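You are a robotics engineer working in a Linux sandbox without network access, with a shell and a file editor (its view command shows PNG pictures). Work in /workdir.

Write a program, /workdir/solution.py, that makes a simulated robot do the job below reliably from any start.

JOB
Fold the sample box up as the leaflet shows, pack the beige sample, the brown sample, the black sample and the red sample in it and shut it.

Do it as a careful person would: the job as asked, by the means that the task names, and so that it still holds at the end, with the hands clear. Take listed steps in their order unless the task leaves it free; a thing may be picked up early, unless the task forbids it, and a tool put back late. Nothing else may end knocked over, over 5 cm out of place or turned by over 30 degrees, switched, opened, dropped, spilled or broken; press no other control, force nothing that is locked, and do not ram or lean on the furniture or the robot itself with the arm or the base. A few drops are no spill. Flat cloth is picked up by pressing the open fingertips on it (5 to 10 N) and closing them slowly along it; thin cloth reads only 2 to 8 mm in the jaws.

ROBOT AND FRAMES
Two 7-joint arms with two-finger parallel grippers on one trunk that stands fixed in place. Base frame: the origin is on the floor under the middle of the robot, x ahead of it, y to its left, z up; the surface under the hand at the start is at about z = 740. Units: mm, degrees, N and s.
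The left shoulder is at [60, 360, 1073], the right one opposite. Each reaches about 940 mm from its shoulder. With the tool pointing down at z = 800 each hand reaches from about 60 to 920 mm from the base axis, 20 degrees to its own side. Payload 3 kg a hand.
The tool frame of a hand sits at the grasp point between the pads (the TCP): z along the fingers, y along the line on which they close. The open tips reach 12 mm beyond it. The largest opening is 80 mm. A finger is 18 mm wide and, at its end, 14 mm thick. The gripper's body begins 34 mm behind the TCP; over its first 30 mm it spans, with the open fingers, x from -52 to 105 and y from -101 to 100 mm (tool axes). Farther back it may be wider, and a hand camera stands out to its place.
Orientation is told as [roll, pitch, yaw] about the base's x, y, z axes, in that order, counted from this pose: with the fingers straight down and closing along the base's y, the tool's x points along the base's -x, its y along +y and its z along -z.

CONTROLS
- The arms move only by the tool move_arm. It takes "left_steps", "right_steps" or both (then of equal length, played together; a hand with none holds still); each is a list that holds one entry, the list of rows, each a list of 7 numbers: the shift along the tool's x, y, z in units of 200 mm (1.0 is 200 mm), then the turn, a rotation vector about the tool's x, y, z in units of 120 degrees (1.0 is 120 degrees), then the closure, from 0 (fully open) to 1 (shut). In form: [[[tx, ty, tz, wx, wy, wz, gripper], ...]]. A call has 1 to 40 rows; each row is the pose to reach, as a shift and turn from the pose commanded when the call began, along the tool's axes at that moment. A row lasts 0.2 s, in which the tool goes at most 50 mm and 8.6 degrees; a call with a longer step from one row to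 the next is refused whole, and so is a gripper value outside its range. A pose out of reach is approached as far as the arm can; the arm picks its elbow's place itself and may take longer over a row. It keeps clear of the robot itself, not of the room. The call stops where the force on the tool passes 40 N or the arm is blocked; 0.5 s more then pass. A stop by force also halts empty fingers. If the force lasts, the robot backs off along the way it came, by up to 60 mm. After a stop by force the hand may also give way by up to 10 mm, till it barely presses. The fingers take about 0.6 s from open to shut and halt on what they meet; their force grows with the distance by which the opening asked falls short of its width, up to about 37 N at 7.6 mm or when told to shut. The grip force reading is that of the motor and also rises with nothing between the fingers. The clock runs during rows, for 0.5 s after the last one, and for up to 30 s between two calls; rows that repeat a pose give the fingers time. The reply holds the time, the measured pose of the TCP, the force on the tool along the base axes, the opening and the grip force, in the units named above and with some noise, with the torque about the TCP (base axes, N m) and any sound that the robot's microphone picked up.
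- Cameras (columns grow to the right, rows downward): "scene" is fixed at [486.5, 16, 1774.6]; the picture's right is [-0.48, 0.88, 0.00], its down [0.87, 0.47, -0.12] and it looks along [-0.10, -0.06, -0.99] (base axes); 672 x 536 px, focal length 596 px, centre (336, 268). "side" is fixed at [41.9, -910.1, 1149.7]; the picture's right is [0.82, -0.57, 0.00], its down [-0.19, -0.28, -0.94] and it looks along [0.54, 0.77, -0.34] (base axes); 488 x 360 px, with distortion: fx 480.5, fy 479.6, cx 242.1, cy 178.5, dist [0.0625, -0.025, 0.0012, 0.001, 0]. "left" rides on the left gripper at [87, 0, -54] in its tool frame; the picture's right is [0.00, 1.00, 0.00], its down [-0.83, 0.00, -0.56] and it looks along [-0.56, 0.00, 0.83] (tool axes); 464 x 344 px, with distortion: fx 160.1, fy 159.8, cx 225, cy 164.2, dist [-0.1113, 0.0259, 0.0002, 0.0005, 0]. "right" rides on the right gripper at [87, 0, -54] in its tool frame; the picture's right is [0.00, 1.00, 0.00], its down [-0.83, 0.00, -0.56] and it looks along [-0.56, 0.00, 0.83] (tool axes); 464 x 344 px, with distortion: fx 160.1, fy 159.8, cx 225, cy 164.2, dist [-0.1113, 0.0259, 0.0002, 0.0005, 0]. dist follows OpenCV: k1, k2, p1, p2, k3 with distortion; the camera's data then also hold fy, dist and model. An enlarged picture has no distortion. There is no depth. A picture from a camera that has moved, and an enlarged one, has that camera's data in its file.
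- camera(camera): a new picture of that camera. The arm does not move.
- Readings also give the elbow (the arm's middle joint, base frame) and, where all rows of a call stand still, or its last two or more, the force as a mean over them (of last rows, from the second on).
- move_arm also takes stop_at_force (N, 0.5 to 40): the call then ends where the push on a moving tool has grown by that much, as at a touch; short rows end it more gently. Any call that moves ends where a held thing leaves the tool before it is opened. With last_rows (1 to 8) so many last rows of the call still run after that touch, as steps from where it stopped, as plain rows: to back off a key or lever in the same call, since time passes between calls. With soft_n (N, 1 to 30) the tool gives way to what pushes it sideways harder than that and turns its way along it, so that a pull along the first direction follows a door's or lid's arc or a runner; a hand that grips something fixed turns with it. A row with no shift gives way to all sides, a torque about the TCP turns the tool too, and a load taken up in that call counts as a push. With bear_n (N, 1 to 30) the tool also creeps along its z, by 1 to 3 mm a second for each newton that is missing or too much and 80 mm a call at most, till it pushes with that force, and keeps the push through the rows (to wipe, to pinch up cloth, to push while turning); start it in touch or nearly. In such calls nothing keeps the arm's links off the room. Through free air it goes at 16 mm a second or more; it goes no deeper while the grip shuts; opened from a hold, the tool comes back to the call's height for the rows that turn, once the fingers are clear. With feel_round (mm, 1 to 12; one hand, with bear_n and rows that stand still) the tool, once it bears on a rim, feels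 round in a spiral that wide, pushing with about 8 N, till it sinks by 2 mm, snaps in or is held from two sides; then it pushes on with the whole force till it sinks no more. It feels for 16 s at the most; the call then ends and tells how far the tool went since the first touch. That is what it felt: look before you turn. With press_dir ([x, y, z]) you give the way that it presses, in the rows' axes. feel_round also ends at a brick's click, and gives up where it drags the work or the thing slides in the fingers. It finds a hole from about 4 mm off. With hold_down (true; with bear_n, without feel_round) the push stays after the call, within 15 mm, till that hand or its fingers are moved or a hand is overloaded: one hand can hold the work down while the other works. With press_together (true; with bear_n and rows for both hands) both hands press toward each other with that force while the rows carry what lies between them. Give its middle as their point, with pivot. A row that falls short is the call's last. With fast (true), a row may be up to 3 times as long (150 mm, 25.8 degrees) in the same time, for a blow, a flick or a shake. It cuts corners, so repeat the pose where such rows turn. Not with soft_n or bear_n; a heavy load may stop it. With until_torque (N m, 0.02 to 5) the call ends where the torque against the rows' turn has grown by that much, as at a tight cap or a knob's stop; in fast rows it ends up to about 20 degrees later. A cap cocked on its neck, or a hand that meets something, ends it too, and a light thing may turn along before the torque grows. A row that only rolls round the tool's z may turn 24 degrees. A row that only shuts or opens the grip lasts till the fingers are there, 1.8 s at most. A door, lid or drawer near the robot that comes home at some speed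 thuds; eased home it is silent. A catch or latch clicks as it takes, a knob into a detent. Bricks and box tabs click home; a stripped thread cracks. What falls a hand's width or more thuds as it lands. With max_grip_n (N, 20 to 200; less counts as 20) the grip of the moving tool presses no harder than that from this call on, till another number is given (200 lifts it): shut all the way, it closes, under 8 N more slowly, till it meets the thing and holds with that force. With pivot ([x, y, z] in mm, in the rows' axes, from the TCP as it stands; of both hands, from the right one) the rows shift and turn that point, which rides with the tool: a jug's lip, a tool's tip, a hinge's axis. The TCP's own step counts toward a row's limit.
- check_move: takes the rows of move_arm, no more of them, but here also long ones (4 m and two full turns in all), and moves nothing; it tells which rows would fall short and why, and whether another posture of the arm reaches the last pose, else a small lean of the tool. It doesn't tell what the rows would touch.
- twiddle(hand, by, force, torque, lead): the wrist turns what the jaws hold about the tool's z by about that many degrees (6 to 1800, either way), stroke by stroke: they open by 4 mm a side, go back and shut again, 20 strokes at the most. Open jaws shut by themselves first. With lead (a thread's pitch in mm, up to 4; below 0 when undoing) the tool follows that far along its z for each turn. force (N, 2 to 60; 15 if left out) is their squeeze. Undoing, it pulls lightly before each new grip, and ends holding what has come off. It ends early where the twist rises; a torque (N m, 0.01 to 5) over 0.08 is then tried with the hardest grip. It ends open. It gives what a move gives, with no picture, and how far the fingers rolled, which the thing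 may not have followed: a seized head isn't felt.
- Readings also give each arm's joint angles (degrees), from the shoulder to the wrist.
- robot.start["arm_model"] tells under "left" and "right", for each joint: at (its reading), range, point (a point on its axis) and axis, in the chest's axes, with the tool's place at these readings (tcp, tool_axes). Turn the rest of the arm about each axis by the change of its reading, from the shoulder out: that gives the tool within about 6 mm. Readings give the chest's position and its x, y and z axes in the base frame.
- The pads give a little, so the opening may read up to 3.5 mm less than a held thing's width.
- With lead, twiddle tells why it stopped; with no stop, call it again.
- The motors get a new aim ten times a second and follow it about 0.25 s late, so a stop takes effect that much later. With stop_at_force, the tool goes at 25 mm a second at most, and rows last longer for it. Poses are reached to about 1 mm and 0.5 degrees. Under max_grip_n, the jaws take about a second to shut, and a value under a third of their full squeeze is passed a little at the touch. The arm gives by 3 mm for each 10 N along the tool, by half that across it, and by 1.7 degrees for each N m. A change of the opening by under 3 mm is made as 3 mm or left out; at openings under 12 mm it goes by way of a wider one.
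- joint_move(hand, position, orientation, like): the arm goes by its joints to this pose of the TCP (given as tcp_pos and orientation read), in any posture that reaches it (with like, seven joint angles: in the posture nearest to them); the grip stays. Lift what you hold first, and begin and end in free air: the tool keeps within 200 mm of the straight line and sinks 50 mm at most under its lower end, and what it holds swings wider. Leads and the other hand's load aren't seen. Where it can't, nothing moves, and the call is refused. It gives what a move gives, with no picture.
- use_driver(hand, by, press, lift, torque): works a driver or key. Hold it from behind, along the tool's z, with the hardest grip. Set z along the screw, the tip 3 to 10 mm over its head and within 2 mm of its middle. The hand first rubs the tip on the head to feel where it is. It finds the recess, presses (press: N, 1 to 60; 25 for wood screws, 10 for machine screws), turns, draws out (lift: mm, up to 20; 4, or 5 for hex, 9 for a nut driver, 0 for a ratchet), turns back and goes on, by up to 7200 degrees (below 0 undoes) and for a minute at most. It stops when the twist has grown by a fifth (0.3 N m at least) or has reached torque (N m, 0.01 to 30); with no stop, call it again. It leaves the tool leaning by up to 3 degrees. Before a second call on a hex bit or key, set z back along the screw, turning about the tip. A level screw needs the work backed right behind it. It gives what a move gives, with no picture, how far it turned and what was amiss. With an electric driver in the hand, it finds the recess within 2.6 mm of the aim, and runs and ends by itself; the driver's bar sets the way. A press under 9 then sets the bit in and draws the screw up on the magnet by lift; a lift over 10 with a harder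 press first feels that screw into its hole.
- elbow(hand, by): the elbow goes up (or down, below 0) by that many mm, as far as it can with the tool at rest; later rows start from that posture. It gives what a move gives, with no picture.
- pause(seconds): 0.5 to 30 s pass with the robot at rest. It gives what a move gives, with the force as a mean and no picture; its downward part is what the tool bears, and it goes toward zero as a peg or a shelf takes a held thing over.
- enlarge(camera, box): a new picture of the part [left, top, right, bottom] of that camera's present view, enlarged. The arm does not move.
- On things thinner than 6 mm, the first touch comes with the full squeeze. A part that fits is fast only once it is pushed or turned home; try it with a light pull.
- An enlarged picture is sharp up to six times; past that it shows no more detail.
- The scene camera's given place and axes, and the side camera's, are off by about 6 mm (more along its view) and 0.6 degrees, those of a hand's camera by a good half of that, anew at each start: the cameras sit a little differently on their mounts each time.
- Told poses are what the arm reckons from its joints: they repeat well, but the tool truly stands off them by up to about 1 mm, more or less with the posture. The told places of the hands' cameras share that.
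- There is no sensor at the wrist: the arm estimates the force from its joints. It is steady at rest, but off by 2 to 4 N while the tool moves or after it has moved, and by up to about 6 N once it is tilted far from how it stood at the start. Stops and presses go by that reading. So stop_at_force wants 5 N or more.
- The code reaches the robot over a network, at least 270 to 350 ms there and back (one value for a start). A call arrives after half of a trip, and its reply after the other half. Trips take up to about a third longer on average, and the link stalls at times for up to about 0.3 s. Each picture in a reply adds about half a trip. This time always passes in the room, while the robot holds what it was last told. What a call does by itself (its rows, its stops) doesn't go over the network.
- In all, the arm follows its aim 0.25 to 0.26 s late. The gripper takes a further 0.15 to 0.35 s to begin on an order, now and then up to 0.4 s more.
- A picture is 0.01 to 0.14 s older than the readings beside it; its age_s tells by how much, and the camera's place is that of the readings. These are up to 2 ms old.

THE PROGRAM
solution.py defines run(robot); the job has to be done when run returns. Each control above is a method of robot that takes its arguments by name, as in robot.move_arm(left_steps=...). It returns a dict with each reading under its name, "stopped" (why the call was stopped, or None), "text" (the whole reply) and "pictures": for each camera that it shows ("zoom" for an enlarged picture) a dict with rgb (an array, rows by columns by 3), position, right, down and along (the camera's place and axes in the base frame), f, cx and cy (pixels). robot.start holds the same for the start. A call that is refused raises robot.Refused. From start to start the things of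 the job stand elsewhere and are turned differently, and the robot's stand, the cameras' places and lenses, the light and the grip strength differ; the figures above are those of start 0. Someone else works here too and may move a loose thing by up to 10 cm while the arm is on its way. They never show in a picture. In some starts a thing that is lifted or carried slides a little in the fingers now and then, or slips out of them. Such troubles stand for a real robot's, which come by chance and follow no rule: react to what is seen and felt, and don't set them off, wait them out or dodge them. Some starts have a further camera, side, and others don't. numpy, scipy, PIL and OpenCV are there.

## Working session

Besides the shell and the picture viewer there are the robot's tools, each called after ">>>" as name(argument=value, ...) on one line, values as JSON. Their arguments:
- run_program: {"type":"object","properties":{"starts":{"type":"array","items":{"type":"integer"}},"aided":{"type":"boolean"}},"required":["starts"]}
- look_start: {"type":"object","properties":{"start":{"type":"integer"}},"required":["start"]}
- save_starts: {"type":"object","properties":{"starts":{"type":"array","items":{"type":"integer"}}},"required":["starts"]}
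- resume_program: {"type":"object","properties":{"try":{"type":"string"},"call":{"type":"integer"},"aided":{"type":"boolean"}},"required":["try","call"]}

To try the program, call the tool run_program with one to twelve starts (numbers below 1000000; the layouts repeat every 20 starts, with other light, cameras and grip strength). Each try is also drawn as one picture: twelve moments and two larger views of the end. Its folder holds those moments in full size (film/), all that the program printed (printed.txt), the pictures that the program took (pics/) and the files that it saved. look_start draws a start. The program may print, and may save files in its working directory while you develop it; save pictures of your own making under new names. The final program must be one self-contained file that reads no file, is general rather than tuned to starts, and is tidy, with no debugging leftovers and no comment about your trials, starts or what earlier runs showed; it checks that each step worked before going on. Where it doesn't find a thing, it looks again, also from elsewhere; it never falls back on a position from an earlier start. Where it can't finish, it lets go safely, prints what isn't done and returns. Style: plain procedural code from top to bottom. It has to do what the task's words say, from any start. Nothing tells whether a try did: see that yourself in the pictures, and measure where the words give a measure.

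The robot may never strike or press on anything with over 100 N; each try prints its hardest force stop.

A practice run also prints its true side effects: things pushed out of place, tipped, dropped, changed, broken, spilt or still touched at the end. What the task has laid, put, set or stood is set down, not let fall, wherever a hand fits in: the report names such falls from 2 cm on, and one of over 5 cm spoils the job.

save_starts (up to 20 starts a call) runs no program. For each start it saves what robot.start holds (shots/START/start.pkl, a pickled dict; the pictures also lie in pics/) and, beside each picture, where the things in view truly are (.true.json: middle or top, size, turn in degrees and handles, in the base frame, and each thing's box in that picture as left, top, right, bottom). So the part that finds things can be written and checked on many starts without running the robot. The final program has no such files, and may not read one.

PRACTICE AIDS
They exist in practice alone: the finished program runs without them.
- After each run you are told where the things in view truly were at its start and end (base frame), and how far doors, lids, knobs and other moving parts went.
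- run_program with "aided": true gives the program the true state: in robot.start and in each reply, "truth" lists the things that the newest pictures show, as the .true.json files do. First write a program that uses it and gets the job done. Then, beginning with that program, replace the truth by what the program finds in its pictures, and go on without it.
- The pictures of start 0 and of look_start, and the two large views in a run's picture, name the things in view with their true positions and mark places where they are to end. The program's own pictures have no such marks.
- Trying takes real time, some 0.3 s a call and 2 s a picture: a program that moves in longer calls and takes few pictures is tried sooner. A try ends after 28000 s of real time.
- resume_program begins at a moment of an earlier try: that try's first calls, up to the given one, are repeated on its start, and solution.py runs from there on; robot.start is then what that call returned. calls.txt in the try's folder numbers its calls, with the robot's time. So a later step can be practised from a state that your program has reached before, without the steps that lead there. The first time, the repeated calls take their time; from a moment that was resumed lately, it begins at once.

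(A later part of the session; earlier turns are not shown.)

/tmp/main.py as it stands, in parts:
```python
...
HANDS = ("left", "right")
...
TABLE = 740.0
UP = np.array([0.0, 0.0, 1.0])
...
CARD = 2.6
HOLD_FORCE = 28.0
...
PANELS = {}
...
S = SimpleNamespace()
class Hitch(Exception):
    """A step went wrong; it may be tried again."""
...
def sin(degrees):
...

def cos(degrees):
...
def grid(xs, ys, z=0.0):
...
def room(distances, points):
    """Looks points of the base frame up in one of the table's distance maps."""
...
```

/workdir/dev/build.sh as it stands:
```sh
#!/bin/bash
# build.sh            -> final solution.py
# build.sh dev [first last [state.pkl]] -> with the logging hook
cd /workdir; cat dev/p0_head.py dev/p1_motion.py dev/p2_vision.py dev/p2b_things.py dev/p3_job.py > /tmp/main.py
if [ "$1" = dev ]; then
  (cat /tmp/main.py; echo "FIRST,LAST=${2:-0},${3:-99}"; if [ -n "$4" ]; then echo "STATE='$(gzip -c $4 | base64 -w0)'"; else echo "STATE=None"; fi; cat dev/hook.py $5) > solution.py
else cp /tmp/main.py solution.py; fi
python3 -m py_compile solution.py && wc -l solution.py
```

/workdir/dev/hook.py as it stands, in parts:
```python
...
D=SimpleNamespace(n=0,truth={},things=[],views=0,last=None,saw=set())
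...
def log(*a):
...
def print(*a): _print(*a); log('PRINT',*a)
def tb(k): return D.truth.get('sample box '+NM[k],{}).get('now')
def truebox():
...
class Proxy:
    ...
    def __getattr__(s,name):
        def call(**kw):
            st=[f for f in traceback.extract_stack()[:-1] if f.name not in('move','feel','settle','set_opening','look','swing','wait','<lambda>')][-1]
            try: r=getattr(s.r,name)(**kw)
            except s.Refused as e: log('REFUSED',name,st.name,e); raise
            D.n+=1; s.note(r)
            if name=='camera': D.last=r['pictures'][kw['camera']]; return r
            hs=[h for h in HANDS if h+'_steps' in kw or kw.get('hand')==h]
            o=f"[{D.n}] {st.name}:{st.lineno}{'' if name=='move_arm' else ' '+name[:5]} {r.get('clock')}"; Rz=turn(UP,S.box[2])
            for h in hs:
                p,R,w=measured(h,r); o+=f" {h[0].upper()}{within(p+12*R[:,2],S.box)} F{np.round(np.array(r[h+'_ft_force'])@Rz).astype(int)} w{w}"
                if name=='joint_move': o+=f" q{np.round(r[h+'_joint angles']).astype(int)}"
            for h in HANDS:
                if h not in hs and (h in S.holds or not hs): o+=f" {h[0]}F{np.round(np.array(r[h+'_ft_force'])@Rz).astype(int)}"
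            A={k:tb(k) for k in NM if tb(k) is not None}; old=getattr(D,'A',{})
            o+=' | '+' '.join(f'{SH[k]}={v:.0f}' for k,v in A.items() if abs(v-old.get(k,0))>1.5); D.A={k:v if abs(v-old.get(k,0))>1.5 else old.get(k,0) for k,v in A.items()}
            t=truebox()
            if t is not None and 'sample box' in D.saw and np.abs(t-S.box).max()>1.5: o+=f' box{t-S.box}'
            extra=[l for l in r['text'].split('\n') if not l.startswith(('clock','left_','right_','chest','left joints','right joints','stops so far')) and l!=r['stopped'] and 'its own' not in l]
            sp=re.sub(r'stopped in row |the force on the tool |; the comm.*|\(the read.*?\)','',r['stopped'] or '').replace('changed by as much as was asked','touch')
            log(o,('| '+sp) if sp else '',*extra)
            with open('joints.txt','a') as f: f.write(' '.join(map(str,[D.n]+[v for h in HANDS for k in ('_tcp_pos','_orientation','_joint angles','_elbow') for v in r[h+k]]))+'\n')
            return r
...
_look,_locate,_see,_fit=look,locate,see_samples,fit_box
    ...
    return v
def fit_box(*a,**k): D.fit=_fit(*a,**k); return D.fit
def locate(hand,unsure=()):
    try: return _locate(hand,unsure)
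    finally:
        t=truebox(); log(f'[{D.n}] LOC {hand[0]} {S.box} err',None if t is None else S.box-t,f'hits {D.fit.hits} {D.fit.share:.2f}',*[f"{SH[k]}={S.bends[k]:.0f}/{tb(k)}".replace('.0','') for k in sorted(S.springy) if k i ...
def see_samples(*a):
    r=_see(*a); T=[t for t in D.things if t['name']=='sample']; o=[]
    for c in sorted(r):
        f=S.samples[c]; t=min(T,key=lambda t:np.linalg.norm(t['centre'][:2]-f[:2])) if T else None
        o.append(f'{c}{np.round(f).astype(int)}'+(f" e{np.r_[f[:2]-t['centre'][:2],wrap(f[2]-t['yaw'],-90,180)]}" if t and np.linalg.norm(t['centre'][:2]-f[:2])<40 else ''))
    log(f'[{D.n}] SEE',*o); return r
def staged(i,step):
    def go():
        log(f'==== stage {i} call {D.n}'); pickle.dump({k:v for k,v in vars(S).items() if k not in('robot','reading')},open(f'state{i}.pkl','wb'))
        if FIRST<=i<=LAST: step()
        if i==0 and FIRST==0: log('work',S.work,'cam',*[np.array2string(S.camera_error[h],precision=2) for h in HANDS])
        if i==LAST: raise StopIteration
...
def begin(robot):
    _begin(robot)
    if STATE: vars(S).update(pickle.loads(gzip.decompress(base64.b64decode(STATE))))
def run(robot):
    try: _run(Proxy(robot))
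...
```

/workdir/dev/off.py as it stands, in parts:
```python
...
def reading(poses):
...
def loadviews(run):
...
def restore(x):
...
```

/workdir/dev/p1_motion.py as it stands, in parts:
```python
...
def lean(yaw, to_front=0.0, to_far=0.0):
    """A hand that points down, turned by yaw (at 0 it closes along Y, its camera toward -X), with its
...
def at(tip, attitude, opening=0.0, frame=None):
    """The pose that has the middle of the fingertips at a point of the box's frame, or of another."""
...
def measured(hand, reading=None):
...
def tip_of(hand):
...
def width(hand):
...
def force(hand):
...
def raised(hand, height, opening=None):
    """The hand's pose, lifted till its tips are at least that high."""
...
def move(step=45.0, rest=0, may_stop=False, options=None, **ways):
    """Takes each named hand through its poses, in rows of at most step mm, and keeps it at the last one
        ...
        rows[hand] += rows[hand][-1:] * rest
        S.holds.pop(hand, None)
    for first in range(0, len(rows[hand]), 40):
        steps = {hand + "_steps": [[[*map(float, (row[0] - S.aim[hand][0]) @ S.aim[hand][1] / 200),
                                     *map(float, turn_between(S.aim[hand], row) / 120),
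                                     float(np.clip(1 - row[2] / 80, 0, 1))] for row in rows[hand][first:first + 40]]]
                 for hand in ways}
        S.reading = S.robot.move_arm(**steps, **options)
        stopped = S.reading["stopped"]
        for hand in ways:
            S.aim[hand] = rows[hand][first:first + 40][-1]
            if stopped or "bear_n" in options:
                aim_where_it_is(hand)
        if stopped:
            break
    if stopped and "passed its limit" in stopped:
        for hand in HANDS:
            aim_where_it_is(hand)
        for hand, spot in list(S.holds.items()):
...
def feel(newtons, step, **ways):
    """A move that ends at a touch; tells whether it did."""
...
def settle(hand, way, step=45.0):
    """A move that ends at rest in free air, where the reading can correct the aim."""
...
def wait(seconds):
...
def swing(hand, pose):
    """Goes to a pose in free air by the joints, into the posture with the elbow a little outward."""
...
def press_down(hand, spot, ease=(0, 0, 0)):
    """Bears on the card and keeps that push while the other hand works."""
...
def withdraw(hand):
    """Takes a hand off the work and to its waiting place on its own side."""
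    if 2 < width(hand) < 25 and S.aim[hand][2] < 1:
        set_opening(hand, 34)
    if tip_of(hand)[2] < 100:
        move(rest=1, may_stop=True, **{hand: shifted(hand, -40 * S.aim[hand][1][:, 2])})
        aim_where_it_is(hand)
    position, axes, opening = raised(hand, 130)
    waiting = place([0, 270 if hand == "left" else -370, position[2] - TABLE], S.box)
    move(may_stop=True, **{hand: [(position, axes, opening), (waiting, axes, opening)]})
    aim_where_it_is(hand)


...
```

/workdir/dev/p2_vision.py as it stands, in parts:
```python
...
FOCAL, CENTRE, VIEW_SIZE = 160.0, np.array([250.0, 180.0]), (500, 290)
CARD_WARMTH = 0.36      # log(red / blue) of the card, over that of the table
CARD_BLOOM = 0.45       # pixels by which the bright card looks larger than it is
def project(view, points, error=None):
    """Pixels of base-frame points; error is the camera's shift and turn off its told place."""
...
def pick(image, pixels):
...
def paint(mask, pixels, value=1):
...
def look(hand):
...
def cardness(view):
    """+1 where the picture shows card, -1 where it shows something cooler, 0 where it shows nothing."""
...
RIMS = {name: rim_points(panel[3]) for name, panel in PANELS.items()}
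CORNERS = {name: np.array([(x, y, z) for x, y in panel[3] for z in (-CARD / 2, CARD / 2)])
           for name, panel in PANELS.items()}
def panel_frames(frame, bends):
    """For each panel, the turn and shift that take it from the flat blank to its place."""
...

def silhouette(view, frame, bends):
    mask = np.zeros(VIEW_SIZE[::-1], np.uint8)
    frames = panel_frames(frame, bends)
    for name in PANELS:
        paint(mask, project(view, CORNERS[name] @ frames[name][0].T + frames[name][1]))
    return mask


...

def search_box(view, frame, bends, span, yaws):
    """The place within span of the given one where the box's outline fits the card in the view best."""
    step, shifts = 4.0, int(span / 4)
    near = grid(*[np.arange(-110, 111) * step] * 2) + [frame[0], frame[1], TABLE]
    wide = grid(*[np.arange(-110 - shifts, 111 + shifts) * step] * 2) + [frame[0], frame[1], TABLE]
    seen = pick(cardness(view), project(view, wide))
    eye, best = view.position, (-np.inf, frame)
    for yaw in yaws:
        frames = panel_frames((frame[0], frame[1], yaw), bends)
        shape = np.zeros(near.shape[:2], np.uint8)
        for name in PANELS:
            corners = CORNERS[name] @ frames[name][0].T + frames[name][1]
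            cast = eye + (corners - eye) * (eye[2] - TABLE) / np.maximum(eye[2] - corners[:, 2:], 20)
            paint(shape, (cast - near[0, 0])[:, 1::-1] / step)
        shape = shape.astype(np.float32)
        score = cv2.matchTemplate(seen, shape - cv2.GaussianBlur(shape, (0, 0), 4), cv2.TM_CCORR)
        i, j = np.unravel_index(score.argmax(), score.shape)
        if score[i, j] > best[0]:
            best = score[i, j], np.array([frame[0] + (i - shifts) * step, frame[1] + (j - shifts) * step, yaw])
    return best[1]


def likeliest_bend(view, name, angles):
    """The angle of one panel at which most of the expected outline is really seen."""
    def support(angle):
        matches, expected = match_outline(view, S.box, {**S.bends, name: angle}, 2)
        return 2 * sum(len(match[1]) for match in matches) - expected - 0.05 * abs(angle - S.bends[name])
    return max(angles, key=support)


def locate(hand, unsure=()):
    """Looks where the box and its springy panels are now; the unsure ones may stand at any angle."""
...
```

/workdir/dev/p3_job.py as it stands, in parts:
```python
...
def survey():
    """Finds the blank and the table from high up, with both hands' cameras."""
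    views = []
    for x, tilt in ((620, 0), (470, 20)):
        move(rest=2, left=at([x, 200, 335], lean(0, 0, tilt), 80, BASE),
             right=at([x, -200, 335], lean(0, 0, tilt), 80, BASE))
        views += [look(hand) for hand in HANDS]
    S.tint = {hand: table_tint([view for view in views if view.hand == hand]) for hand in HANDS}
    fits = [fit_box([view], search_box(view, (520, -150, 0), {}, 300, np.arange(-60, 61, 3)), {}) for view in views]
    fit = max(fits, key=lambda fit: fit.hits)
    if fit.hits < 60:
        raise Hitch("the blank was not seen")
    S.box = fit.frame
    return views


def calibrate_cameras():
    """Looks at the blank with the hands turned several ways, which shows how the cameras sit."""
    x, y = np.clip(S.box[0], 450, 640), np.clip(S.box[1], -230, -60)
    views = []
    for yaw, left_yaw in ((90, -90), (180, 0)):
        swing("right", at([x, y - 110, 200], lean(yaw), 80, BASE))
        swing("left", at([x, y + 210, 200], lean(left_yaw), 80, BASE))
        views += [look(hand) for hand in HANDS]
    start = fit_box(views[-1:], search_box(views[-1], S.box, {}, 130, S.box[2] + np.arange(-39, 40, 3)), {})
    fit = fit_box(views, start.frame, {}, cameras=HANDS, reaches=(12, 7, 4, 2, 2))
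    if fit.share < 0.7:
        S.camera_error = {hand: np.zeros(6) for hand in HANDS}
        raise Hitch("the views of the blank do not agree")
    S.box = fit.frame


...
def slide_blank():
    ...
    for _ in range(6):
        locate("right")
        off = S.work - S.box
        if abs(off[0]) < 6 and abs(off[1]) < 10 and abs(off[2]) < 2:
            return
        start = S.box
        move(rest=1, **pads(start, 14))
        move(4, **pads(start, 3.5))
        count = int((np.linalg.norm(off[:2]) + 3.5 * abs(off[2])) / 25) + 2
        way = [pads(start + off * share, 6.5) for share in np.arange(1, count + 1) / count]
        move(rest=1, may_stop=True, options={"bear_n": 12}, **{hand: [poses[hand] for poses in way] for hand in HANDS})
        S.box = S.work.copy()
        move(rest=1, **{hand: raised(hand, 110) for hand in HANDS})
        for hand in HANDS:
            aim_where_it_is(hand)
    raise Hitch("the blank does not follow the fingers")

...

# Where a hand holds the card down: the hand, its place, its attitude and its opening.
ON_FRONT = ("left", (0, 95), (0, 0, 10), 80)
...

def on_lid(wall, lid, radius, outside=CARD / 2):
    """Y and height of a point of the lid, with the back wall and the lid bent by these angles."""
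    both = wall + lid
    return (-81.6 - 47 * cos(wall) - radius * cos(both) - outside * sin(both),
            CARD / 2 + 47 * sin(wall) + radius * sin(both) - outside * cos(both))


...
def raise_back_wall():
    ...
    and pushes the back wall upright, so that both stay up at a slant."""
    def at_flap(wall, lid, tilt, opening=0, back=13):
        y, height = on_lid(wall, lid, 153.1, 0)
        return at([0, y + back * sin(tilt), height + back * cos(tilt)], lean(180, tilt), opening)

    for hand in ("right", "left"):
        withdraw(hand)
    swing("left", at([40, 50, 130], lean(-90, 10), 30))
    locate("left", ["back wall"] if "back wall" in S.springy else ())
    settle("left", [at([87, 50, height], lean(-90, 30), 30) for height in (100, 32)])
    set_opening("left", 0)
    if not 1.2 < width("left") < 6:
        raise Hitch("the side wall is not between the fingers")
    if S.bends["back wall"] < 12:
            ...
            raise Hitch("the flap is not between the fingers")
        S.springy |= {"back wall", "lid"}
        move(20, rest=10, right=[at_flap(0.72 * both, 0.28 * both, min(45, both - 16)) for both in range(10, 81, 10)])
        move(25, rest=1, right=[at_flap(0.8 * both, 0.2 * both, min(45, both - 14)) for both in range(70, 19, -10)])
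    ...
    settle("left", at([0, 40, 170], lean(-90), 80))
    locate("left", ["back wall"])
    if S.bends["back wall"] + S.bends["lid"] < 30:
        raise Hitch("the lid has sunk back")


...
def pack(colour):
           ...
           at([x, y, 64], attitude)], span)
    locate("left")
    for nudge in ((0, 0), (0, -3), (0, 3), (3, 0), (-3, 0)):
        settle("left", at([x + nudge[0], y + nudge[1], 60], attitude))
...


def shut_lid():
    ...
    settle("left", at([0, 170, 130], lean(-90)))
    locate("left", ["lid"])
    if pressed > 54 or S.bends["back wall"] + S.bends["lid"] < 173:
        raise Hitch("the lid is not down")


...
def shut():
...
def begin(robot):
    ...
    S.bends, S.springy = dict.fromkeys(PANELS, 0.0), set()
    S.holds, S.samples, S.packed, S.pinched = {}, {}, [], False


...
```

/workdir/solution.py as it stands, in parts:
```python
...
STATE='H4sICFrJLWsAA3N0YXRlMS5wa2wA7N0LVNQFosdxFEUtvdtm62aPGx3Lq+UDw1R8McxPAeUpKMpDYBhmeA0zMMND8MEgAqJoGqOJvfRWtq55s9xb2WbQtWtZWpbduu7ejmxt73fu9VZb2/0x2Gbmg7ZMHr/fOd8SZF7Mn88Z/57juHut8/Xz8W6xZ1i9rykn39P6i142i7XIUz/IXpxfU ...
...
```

View /tmp/v.png

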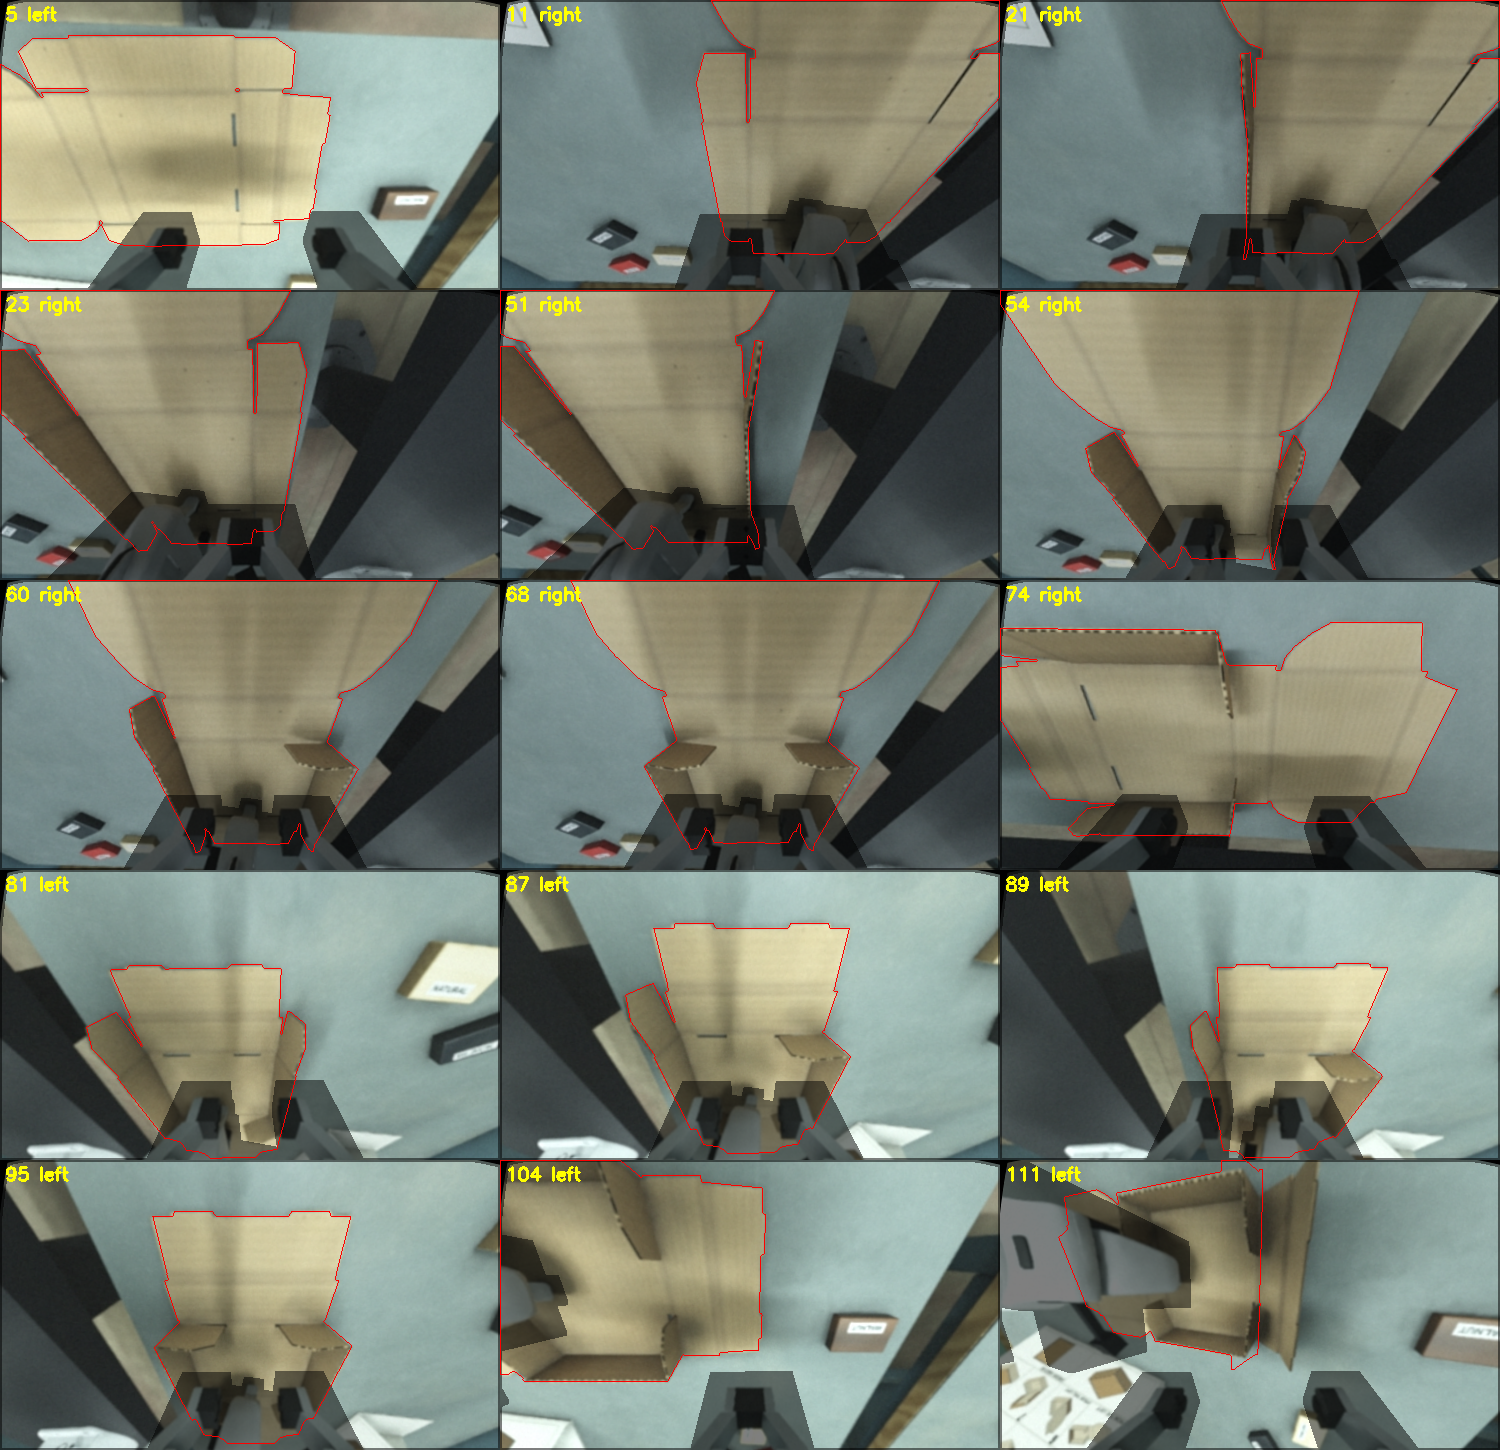

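```bash
cd /workdir && python3 - <<'E'
p='dev/p2_vision.py'; s=open(p).read()
a=s.index('def silhouette('); b=s.index('def search_box(')
s=s[:a]+'''def silhouette(view, frame, bends, names=PANELS):
    mask = np.zeros(VIEW_SIZE[::-1], np.uint8)
    frames = panel_frames(frame, bends)
    for name in names:
        paint(mask, project(view, CORNERS[name] @ frames[name][0].T + frames[name][1]))
    return mask.astype(np.float32)


def match_outline(view, frame, bends, reach, springy=()):
    """Pairs points on the box's expected outline with the edges of card seen within reach of them.
    The springy panels, whose angles are only roughly known, take no part."""
    frames = panel_frames(frame, bends)
    mask = silhouette(view, frame, bends)
    valid = view.valid * (1 - cv2.dilate(silhouette(view, frame, bends, springy), np.ones((7, 7))))
    steps = np.arange(-reach - 1.5, reach + 1.6, 0.25)
    matches, expected = [], 0
    for name, (points, normals) in RIMS.items():
        axes, origin = frames[name]
        sight = (view.position - origin) @ axes - points
        points = points - np.outer(np.sign(sight[:, 2]) * np.sign((sight * normals).sum(1)), UP) * CARD / 2
        pixels = project(view, points @ axes.T + origin)
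        along = project(view, (points + np.cross(UP, normals)) @ axes.T + origin) - pixels
        out = along[:, ::-1] * [1, -1] / (np.linalg.norm(along, axis=1, keepdims=True) + 1e-9)
        ends = pixels[:, None] + out[:, None] * np.array([[-3], [3]])
        sides = pick(mask, ends)
        out *= np.sign(sides[:, :1] - sides[:, 1:])
        usable = (np.abs(sides[:, 0] - sides[:, 1]) > 0.9) & (pick(valid, ends).min(1) > 0.99)
        usable &= pick(mask, pixels[:, None] + 1.5 * out[:, None])[:, 0] < 0.7
        if not usable.any():
            continue
        points, pixels, out = points[usable], pixels[usable], out[usable]
        line = pixels[:, None] + out[:, None] * steps[:, None]
        profile = cv2.blur(pick(view.warmth, line), (5, 1))
        drop = (profile[:, :-8] - profile[:, 8:]) * (pick(view.valid, line)[:, 4:-4] > 0.99)
        drop *= drop == cv2.dilate(drop, np.ones((1, 7)))
        offsets = steps[4:-4][(drop * (1 - 0.3 * np.abs(steps[4:-4]) / reach)).argmax(1)]
        found = (drop.max(1) > CARD_WARMTH / 5) & (np.abs(offsets) <= reach)
        expected += len(points)
        matches.append((name, points[found], (pixels + out * (offsets[:, None] - CARD_BLOOM))[found], out[found]))
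    return matches, expected


def fit_box(views, frame, cameras=(), reaches=(9, 5, 3, 2)):
    """Fits the box's place, and the errors of the named cameras, to the outlines in the views."""
    start = np.r_[frame, np.zeros(6 * len(cameras))]
    doubt = np.r_[5, 5, 1.5, [2, 2, 4, 0.2, 0.2, 0.2] * len(cameras)]

    def misses(values):
        frames, errors = panel_frames(values[:3], S.bends), dict(zip(cameras, values[3:].reshape(-1, 6)))
        result = [(values - start) / doubt * 0.6]
        for view, (matches, _) in zip(views, matched):
            if matches:
                points = np.vstack([p @ frames[name][0].T + frames[name][1] for name, p, _, _ in matches])
                seen, out = (np.vstack([match[k] for match in matches]) for k in (2, 3))
                result.append(((project(view, points, errors.get(view.hand)) - seen) * out).sum(1))
        return np.concatenate(result)

    values = start
    for reach in reaches:
        matched = [match_outline(view, values[:3], S.bends, reach, S.springy) for view in views]
        values = least_squares(misses, values, loss="cauchy", f_scale=reach / 4, x_scale=doubt, max_nfev=12).x
        S.camera_error.update(zip(cameras, values[3:].reshape(-1, 6)))
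    hits = int((np.abs(misses(values)[len(values):]) < 1.2).sum())
    return SimpleNamespace(frame=values[:3], hits=hits, share=hits / max(1, sum(expected for _, expected in matched)))


'''+s[b:]
s=s.replace("def search_box(view, frame, bends, span, yaws):","def search_box(view, frame, span, yaws):").replace("frames = panel_frames((frame[0], frame[1], yaw), bends)","frames = panel_frames((frame[0], frame[1], yaw), S.bends)")
a=s.index('def likeliest_bend(')
s=s[:a]+'''def locate(hand):
    """Looks where the box is now, and returns the view."""
    view = look(hand)
    fit = fit_box([view], S.box)
    if fit.share < 0.7:
        other = fit_box([view], search_box(view, S.box, 130, S.box[2] + np.arange(-39, 40, 3)))
        if other.hits > 1.2 * fit.hits and other.share > fit.share:
            fit = other
    if fit.hits < 20 or fit.share < 0.45:
        raise Hitch("the box was not seen clearly")
    S.box = fit.frame
    return view


def still_out(view, name):
    """Whether card is seen over the table where a panel would be if it had not been folded."""
    axes, origin = panel_frames(S.box, {**S.bends, name: 0})[name]
    low, high = CORNERS[name].min(0), CORNERS[name].max(0)
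    shares = np.linspace(0.2, 0.8, 9)
    points = (low + grid(shares, shares, 0.5) * (high - low)) @ axes.T + origin
    pixels, eye = project(view, points), view.position
    behind = eye + (points - eye) * (eye[2] - TABLE) / (eye[2] - points[..., 2:])
    telling = (pick(view.valid - cv2.dilate(silhouette(view, S.box, S.bends), np.ones((7, 7))), pixels) > 0.99)
    telling &= room(S.to_edge, behind) > 0
    return telling.sum() > 10 and pick(cardness(view), pixels)[telling].mean() > -0.2


def likeliest_bend(view, name, angles):
    """The angle of one panel at which most of the expected outline is really seen."""
    def support(angle):
        matches, expected = match_outline(view, S.box, {**S.bends, name: angle}, 2)
        return 2 * sum(len(match[1]) for match in matches) - expected
    return max(angles, key=support)
'''
open(p,'w').write(s)
E
python3 - <<'E'
exec(open('/workdir/dev/off.py').read())
V=loadviews('047'); st=pickle.load(open('/workdir/runs/046_start0/state1.pkl','rb')); S.to_edge=st['to_edge']
for x in V:
    restore(x); tb={k:(v or 0) for k,v in x.true_bends.items()}
    S.bends={k:(80 if v>60 else 0) for k,v in tb.items()}; S.springy={k for k,v in tb.items() if abs(v)>4}
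    if x.n>110: S.bends.update({'front wall':40,'wall top':19}); S.springy|={'inner wall','tab+','tab-'}
    o=''
    for d in ([3,-2,1],[-3,2,-1]):
        f=fit_box([x.view],x.true+d); o+=f' {f.frame-x.true} {f.hits} {f.share:.2f}'
    S.box=f.frame; B=dict(S.bends); r=[]
    for k in ('side+','side-','back ear+','back ear-','front ear+','front ear-'):
        S.bends={**B,k:80}; r.append(f"{int(still_out(x.view,k))}/{tb[k]:.0f}")
    print(x.n,x.hand[0],o,*r)
E
```

```text
5 l  [ 0.68  0.22 -0.01] 203 0.95 [ 0.68  0.22 -0.02] 203 0.95 0/0 1/0 1/0 0/0 1/0 1/0
11 r  [ 0.41 -0.34 -0.04] 78 0.65 [ 0.4  -0.33 -0.03] 78 0.65 1/0 0/0 1/0 1/0 0/0 0/0
21 r  [ 4.21 -0.71 -0.65] 41 0.75 [ 4.22 -0.63 -0.64] 40 0.74 0/84 0/0 1/-6 1/0 0/-6 0/0
23 r  [ 1.89 -1.3  -0.6 ] 68 0.97 [ 1.87 -1.22 -0.57] 69 0.99 0/84 1/0 1/-6 1/0 0/-6 0/0
35 l  [0.45 0.04 0.01] 157 0.99 [ 0.44  0.04 -0.01] 152 0.96 0/84 1/1 0/-6 0/0 1/-6 1/0
41 r  [ 1.54 -1.08 -0.49] 70 0.99 [ 1.53 -1.04 -0.48] 69 0.99 0/84 1/1 1/-6 1/0 0/-6 0/0
51 r  [ 2.51 -0.12 -0.7 ] 8 1.00 [ 1.83  0.01 -0.49] 8 1.00 0/84 0/86 1/-6 1/-12 0/-6 0/-12
54 r  [-0.96 -2.54  0.38] 62 1.00 [-1.   -2.51  0.39] 63 1.00 0/84 0/86 1/-6 1/-12 0/-6 0/-12
60 r  [ 2.63 -1.62 -0.4 ] 45 0.98 [ 2.61 -1.61 -0.39] 45 0.98 0/84 0/75 1/-6 0/81 0/-6 0/-12
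62 r  [ 3.23 -1.73 -0.55] 57 1.00 [ 3.05 -1.66 -0.49] 57 1.00 0/84 0/75 1/-6 0/81 0/-6 0/-12
68 r  [ 1.06 -1.51  0.09] 60 1.00 [ 1.   -1.47  0.11] 60 1.00 0/71 0/75 0/84 0/81 0/-6 0/-12
74 r  [ 1.4   0.41 -0.37] 116 0.76 [ 1.39  0.34 -0.37] 119 0.79 0/71 0/75 0/84 0/81 0/-6 0/-12
81 l  [-1.51 -0.6   0.06] 44 0.81 [-1.5  -0.61  0.06] 45 0.83 0/71 0/76 0/84 0/81 1/-6 1/-12
87 l  [ 0.41 -0.11  0.15] 55 0.81 [ 0.35 -0.11  0.12] 55 0.81 0/74 0/77 0/84 0/81 0/82 1/-12
89 l  [ 1.26 -0.92  0.12] 60 0.82 [ 1.19 -0.93  0.12] 61 0.84 0/74 0/77 0/84 0/81 0/82 1/-12
95 l  [-0.04 -0.04  0.17] 64 0.80 [-0.24 -0.06  0.2 ] 62 0.78 0/74 0/78 0/84 0/81 0/82 0/86
104 l  [1.18 0.07 0.08] 77 0.95 [1.09 0.07 0.04] 78 0.96 0/85 0/87 0/84 0/80 0/82 0/86
111 l  [ 3. -2.  1.] 0 0.00 [-0.86 -0.17  0.49] 5 1.00 0/81 0/86 0/84 0/80 0/82 0/86
133 r  [ 0.95  0.21 -0.18] 115 0.96 [ 0.91  0.17 -0.17] 115 0.96 0/85 0/87 0/83 0/80 0/84 0/86
151 r  [0.54 0.   0.08] 112 0.93 [0.56 0.03 0.07] 111 0.92 0/85 0/87 0/83 0/80 0/83 0/86
```

```bash
cd /workdir && python3 - <<'E'
p='dev/p2_vision.py'; s=open(p).read()
s=s.replace('''def still_out(view, name):
    """Whether card is seen over the table where a panel would be if it had not been folded."""
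    axes, origin = panel_frames(S.box, {**S.bends, name: 0})[name]
''','''def still_out(view, name, *parents):
    """Whether card is seen over the table where a panel would be if it and these parents were not folded."""
    axes, origin = panel_frames(S.box, {**S.bends, **dict.fromkeys((name, *parents), 0)})[name]
''')
open(p,'w').write(s)

p='dev/p1_motion.py'; s=open(p).read()
s=s.replace('''        stopped = S.reading["stopped"]
''','''        stopped = S.reading["stopped"]
        S.clicks += S.reading["text"].count("click")
''')
s=s.replace('''    position, axes, opening = raised(hand, 130)
''','''    position, axes, opening = raised(hand, 230 if "lid" in S.springy else 130)
''')
open(p,'w').write(s)

p='dev/p3_job.py'; s=open(p).read()
s=s.replace("search_box(view, (520, -150, 0), {}, 300, np.arange(-60, 61, 3)), {})","search_box(view, (520, -150, 0), 300, np.arange(-60, 61, 3)))")
s=s.replace("search_box(views[-1], S.box, {}, 130, S.box[2] + np.arange(-39, 40, 3)), {})","search_box(views[-1], S.box, 130, S.box[2] + np.arange(-39, 40, 3)))")
s=s.replace("fit_box(views, start.frame, {}, cameras","fit_box(views, start.frame, cameras")
a=s.index('# Where a hand holds the card down'); b=s.index('def on_lid(')
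s=s[:a]+'''# Where a hand holds the card down, and from where the other one then looks at it.
ON_FRONT = SimpleNamespace(hand="left", y=95, attitude=lean(0, 0, 10), opening=80,
                           viewpoint=((0, -200, 150), lean(90)))
ON_BACK = SimpleNamespace(hand="right", y=-100, attitude=lean(180, 0, -10), opening=80,
                          viewpoint=((0, 115, 130), lean(-90)))
ON_LID = SimpleNamespace(hand="left", y=-165, attitude=lean(-90, 15), opening=0,
                         viewpoint=((0, -280, 140), lean(90, -8)))


def hold_down(spot):
    """Has one hand press on the flat card, unless it does so already."""
    hand = spot.hand
    if S.holds.get(hand) is spot:
        return
    for other in sorted(HANDS, key=lambda other: other in S.holds):
        withdraw(other)
    swing(hand, at([0, spot.y, 130], spot.attitude, spot.opening))
    locate(hand)
    settle(hand, [at([0, spot.y, height], spot.attitude, spot.opening) for height in (70, 9.5)])
    before = force(hand)
    move(3, may_stop=True, **{hand: at([0, spot.y, 4 - 0.3 * HOLD_FORCE], spot.attitude, spot.opening)})
    press_down(hand, spot)
    sideways = (force(hand) - before) * [1, 1, 0]
    if np.linalg.norm(sideways) > 3:
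        press_down(hand, spot, 0.3 * sideways)


def inspect(spot, opening=0):
    """With the card held down at a spot, the free hand looks where the box is; returns the view."""
    hold_down(spot)
    hand = "left" if spot.hand == "right" else "right"
    pose = at(*spot.viewpoint, opening)
    if np.linalg.norm(pose[0] - S.aim[hand][0]) > 15:
        swing(hand, pose)
    view = locate(hand)
    if np.linalg.norm(tip_of(spot.hand)[:2] - [0, spot.y]) > 9:
        raise Hitch("the card has moved under the holding hand")
    return view


def touch_table(hand, pose_at):
    """The height at which the fingertips meet the table, felt for along pose_at(height)."""
    settle(hand, [pose_at(height) for height in (70, 10, 4)])
    for _ in range(3):
        if not feel(5, 0.7, **{hand: pose_at(-2.5)}):
            break
        touch = (measured(hand)[0] - pose_at(0)[0])[2]
        if touch < 2:
            return touch
    return 0.3


def crease(spot, name, along, attitude, top, seconds, rest, attitude_over=None):
    """Folds a panel with the back of the right hand's closed fingers: lifts it by its edge, gets under
    it, bends it over to top and waits there, so that it springs back to about rest."""
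    _, hinge, way, outline = PANELS[name]
    way = np.array([*way, 0.0])
    root = np.array([*hinge, 0.0]) + along * (1 - np.abs(way) - UP)
    depth = max((np.array([*corner, 0.0]) - root) @ way for corner in outline)
    attitude_over = attitude if attitude_over is None else attitude_over

    def finger(out, height, attitude=attitude):
        back = attitude[:, 1] * np.sign(attitude[:, 1] @ way)
        return at(root + out * way + height * UP + 14 * back, attitude)

    def arc(radius, angles, attitude=attitude):
        return [finger(radius * cos(angle), radius * sin(angle) + table, attitude) for angle in angles]

    inspect(spot)
    swing("right", finger(depth + 7, 100))
    table = touch_table("right", lambda height: finger(depth + 7, height))
    S.springy |= {name} | {child for child, panel in PANELS.items() if panel[0] == name}
    S.bends[name] = rest
    move(6, rest=1, right=[finger(depth + out, table + 0.3) for out in (7, 0, -3, -6)]
         + arc(depth - 7, (10, 20, 30, 40, 48)))
    move(10, rest=1, right=[finger(depth + 4, table + 0.65 * depth), finger(depth + 4, table + 2.3)])
    if feel(14, 6, right=[finger(depth * cos(angle) - 4.2, table + max(1.7, depth * (sin(angle) - 0.25)))
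                          for angle in (15, 22, 31, 40, 50, 62, 75)]):
        raise Hitch("the finger did not get under the panel")
    move(8, rest=1, right=arc(0.765 * depth, np.linspace(90, top, 6), attitude_over))
    wait(seconds)
    move(15, right=arc(0.765 * depth, [110], attitude_over) + [finger(22, 0.8 * depth), finger(22, 100)])
    if still_out(inspect(spot), name):
        raise Hitch("the panel still lies flat")


def fold_side(end):
    crease(ON_FRONT, "side" + end, -55, lean(90, -5), 154, 8, 82)


def fold_ear(hand, name):
    """Swings an ear in between the sides with the pad of the outer finger."""
    spot = ON_FRONT if hand == "right" else ON_BACK
    across, along = (1 if name.endswith("+") else -1), (1 if hand == "left" else -1)

    def pad(inward, out, height, tilt=0):
        return at([across * (68.6 - inward), along * (78.2 + out), height], lean(-90 * along, 5 * along, across * tilt), 36)

    inspect(spot, 36)
    settle(hand, [pad(-22, 44, 100, 6), pad(-22, 44, 13, 6)])
    S.bends[name] = 84.0
    move(8, **{hand: [pad(36 * sin(angle) - 5, 36 * cos(angle) + 10, 13, 6) for angle in (-10, 5, 20, 35, 50)]
               + [pad(32, 24, 17, 3), pad(43, 10, 22)]})
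    move(10, rest=6, **{hand: [pad(10 + 36 * sin(angle), 10 + 36 * cos(angle), 22) for angle in np.linspace(105, 155, 4)]})
    move(15, **{hand: [pad(44, 0, 22), pad(44, 8, 100)]})
    if still_out(inspect(spot, 36), name):
        raise Hitch("the ear still stands out")


def straighten_sides():
    """Nudges both sides upright, so that the ears lie low enough for the front wall to roll over them."""
    inspect(ON_BACK, 36)
    for across in (-1, 1):
        move(left=[at([across * 94, 52, height], lean(-90, 8), 36) for height in (90, 33)])
        move(6, rest=2, left=at([across * 70, 52, 33], lean(-90, 8), 36))
        move(15, left=[at([across * 84, 52, height], lean(-90, 8), 36) for height in (33, 90)])


def finger_edge(y, height, tilt, opening, x, to_far, back=0):
    """The left hand across the front wall, with the tip of its rear finger at y and height: the pad's
    corner, or with back=14 the back's."""
    reach = back + opening / 2
    return at([x, y + reach * cos(tilt), height - reach * sin(tilt)], lean(0, tilt, to_far), opening)


def front_lies_flat():
    return still_out(look("left"), "inner wall", "wall top", "front wall")


def raise_front_wall():
    """Lifts the front strip by its edge, hooks the front finger behind it and stands the wall up."""
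    hinge, depth = 81.6, 102.2

    def finger(out, height):
        return finger_edge(hinge + out, height, 0, 0, 45, 6, back=14)

    def hook(out, height, x=45, to_far=0):
        return at([x, hinge + out - 40 * cos(20), height + table + 40 * sin(20)], lean(0, 20, to_far), 80)

    table = touch_table("left", lambda height: finger(depth + 7, height))
    move(8, rest=5, left=[finger(depth + out, table + 0.3) for out in (7, 0, -3, -6)]
         + [finger((depth - 7 - angle / 4) * cos(angle), (depth - 7 - angle / 4) * sin(angle) + table)
            for angle in (6, 12, 20, 28, 36)])
    move(20, rest=1, left=[finger(depth + 10, 60), hook(depth + 8, 60), hook(depth + 8, 6)])
    move(8, rest=15, left=[hook(96, 7), hook(82, 18), hook(66, 42), hook(42, 62, 52, 5), hook(14, 68, 58, 10),
                           hook(0, 70, 58, 10)])
    move(15, left=[hook(45, 66, 58, 10), hook(75, 66, 58, 10), hook(75, 130, 58, 10)])
    settle("left", at([45, 170, 130], lean(0, 0, 6), 80))
    if front_lies_flat():
        raise Hitch("the front wall still lies flat")


def lock_front_wall():
    """Rolls the inner wall over the ears, pinches it against the front wall and pushes its tabs home."""
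    hold_down(ON_BACK)
    swing("left", at([45, 170, 130], lean(0, 0, 6)))
    S.springy |= {"front wall", "wall top", "inner wall", "tab+", "tab-"}
    S.bends.update({"front wall": 50.0, "wall top": 30.0})
    if front_lies_flat():
        raise_front_wall()
    move(20, rest=1, left=[finger_edge(y, z, 25, 70, 58, 10, back=14) for y, z in ((150, 125), (150, 70), (118, 78))])
    move(8, rest=1, left=[finger_edge(y, z, 25, 70, 58, 10, back=14) for y, z in ((90, 84), (68, 78), (53, 64))]
         + [finger_edge(48, 53, 25, 70, 58, 10)])
    move(3, rest=3, left=finger_edge(48, 53, 25, 44, 58, 10))
    move(5, rest=1, left=[finger_edge(43, 40, 12, 44, 58, 10), finger_edge(42, 25, 0, 44, 58, 10)])
    move(3, rest=2, left=[finger_edge(50, 16, 0, 34, 52, 5), finger_edge(54, 10, 0, 30, 52, 5)])
    move(3, rest=8, left=at([52, 75, 10], lean(0, 0, 5)))
    move(2, rest=2, left=at([52, 77.5, 10], lean(0, 0, 5)))
    if not 6 < width("left") < 12.5:
        raise Hitch(f"the front wall is {width('left'):.0f} mm thick between the fingers")
    move(1.5, rest=2, may_stop=True, left=at([52, 77.5, -1], lean(0, 0, 5)))
    move(4, left=at([52, 77.5, 6], lean(0, 0, 5), 34))
    move(left=raised("left", 75))
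    for _ in range(2):
        if S.clicks < 2:
            settle("left", [at([40, 78, height], lean(0, 0, 10)) for height in (75, 58)])
            move(2, rest=2, may_stop=True, left=at([40, 78, 44], lean(0, 0, 10)))
            move(left=raised("left", 75))
    if S.clicks < 2:
        raise Hitch("the tabs were not heard to click")
    S.springy = {"back ear+", "back ear-"}
    S.bends.update({"front wall": 89.5, "wall top": 84.0, "inner wall": 95.0, "side+": 89.5, "side-": 89.5,
                    "front ear+": 90.0, "front ear-": 90.0})


def fold_wing(end):
    crease(ON_LID, "wing" + end, -240, lean(90, -8), 156, 6, 90)


def fold_flap():
    """The flap is folded less far, so that it will spring against the inner wall and keep the lid shut."""
    crease(ON_LID, "flap", 50, lean(180, 0, 5), 134, 4, 76, lean(180, -10, 5))


'''+s[b:]
s=s.replace('''    locate("left", ["back wall"] if "back wall" in S.springy else ())
''','''    view = locate("left")
    if "back wall" in S.springy:
        S.bends["back wall"] = likeliest_bend(view, "back wall", np.arange(0.0, 91, 3))
''')
s=s.replace('''        S.springy |= {"back wall", "lid"}
''','''        S.springy |= {"back wall", "lid", "flap", "wing+", "wing-"}
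''')
s=s.replace('''    locate("left", ["back wall"])
    if S.bends["back wall"] + S.bends["lid"] < 30:''','''    S.bends["back wall"] = likeliest_bend(locate("left"), "back wall", np.arange(0.0, 91, 3))
    if S.bends["back wall"] < 25:''')
s=s.replace('''    locate("left", ["back wall"])
    settle("left", [from_front''','''    locate("left")
    settle("left", [from_front''')
s=s.replace('''    locate("left", ["lid"])
    if pressed > 54 or S.bends["back wall"] + S.bends["lid"] < 173:''','''    S.bends["lid"] = likeliest_bend(locate("left"), "lid", np.arange(30.0, 97, 2))
    if pressed > 54 or S.bends["lid"] < 85:''')
s=s.replace("S.holds, S.samples, S.packed, S.pinched = {}, {}, [], False","S.holds, S.samples, S.packed, S.clicks = {}, {}, [], 0")
open(p,'w').write(s)

p='dev/hook.py'; s=open(p).read()
a=s.index('def fit_box(');b=s.index('def see_samples')
s=s[:a]+'''def fit_box(*a,**k):
    f=_fit(*a,**k); D.fits.append(f); return f
D.fits=[]
def locate(hand):
    D.fits=[]
    try: return _locate(hand)
    finally:
        t=truebox(); log(f'[{D.n}] LOC {hand[0]} {S.box} err',None if t is None else S.box-t,*[f'hits {f.hits} {f.share:.2f}' for f in D.fits])
_lb,_so=likeliest_bend,still_out
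def likeliest_bend(v,n,a):
    r=_lb(v,n,a); log(f'BEND {n} {r} true {tb(n)}'); return r
def still_out(v,n,*a):
    r=_so(v,n,*a)
    if r: log(f'OUT {n} true {tb(n)}')
    return r
'''+s[b:]
s=s.replace("'swing','wait','<lambda>')","'swing','wait','<lambda>','lower','carry')")
s=s.replace('''    if STATE: vars(S).update(pickle.loads(gzip.decompress(base64.b64decode(STATE))))''','''    if STATE: vars(S).update(pickle.loads(gzip.decompress(base64.b64decode(STATE))))
    for h,sp in S.holds.items(): S.holds[h]=[o for o in (ON_FRONT,ON_BACK,ON_LID) if o.y==(sp[1][1] if isinstance(sp,tuple) else sp.y)][0]''')
open(p,'w').write(s)
E
python3 - <<'E'
import pickle
st=pickle.load(open('/workdir/runs/047_start0/state3.pkl','rb')); print(st['bends'],st['springy'],st['holds'])
st['bends'].update({'side+':82,'side-':82,'back ear+':84,'back ear-':84,'front ear+':84,'front ear-':84}); pickle.dump(st,open('/tmp/st3.pkl','wb'))
E
cd /workdir; grep -n "^18[6-9] " runs/047_start0/calls.txt; dev/build.sh dev 3 7 /tmp/st3.pkl
```

```text
{'floor': 0.0, 'front wall': 0.0, 'wall top': 0.0, 'inner wall': 0.0, 'back wall': 0.0, 'lid': 0.0, 'flap': 0.0, 'side+': np.float64(75.01072687736057), 'back ear+': np.float64(90.77890390005066), 'front ear+': np.float64(143.36101642872526), 'tab+': 0.0, 'wing+': 0.0, 'side-': np.float64(158.03387867172873), 'back ear-': np.float64(84.0), 'front ear-': np.float64(84.0), 'tab-': 0.0, 'wing-': 0.0} {'back ear-', 'back ear+', 'side-', 'front ear-', 'front ear+', 'side+'} {'right': ('right', (0, -100), (180, 0, -10), 80)}
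186:186 353.0 s move_arm
187:187 354.4 s move_arm
188:188 354.7 s camera
189:189 357.2 s move_arm
1334 solution.py
```

```bash
cd /workdir && sed -i 's|count = int((np.linalg.norm(off\[:2\]) + 3.5 \* abs(off\[2\])) / 25) + 2|count = int((np.linalg.norm(off[:2]) + 3.5 * abs(off[2])) / 12) + 2|' dev/p3_job.py && dev/build.sh dev 0 7
```

```text
1334 solution.py
```

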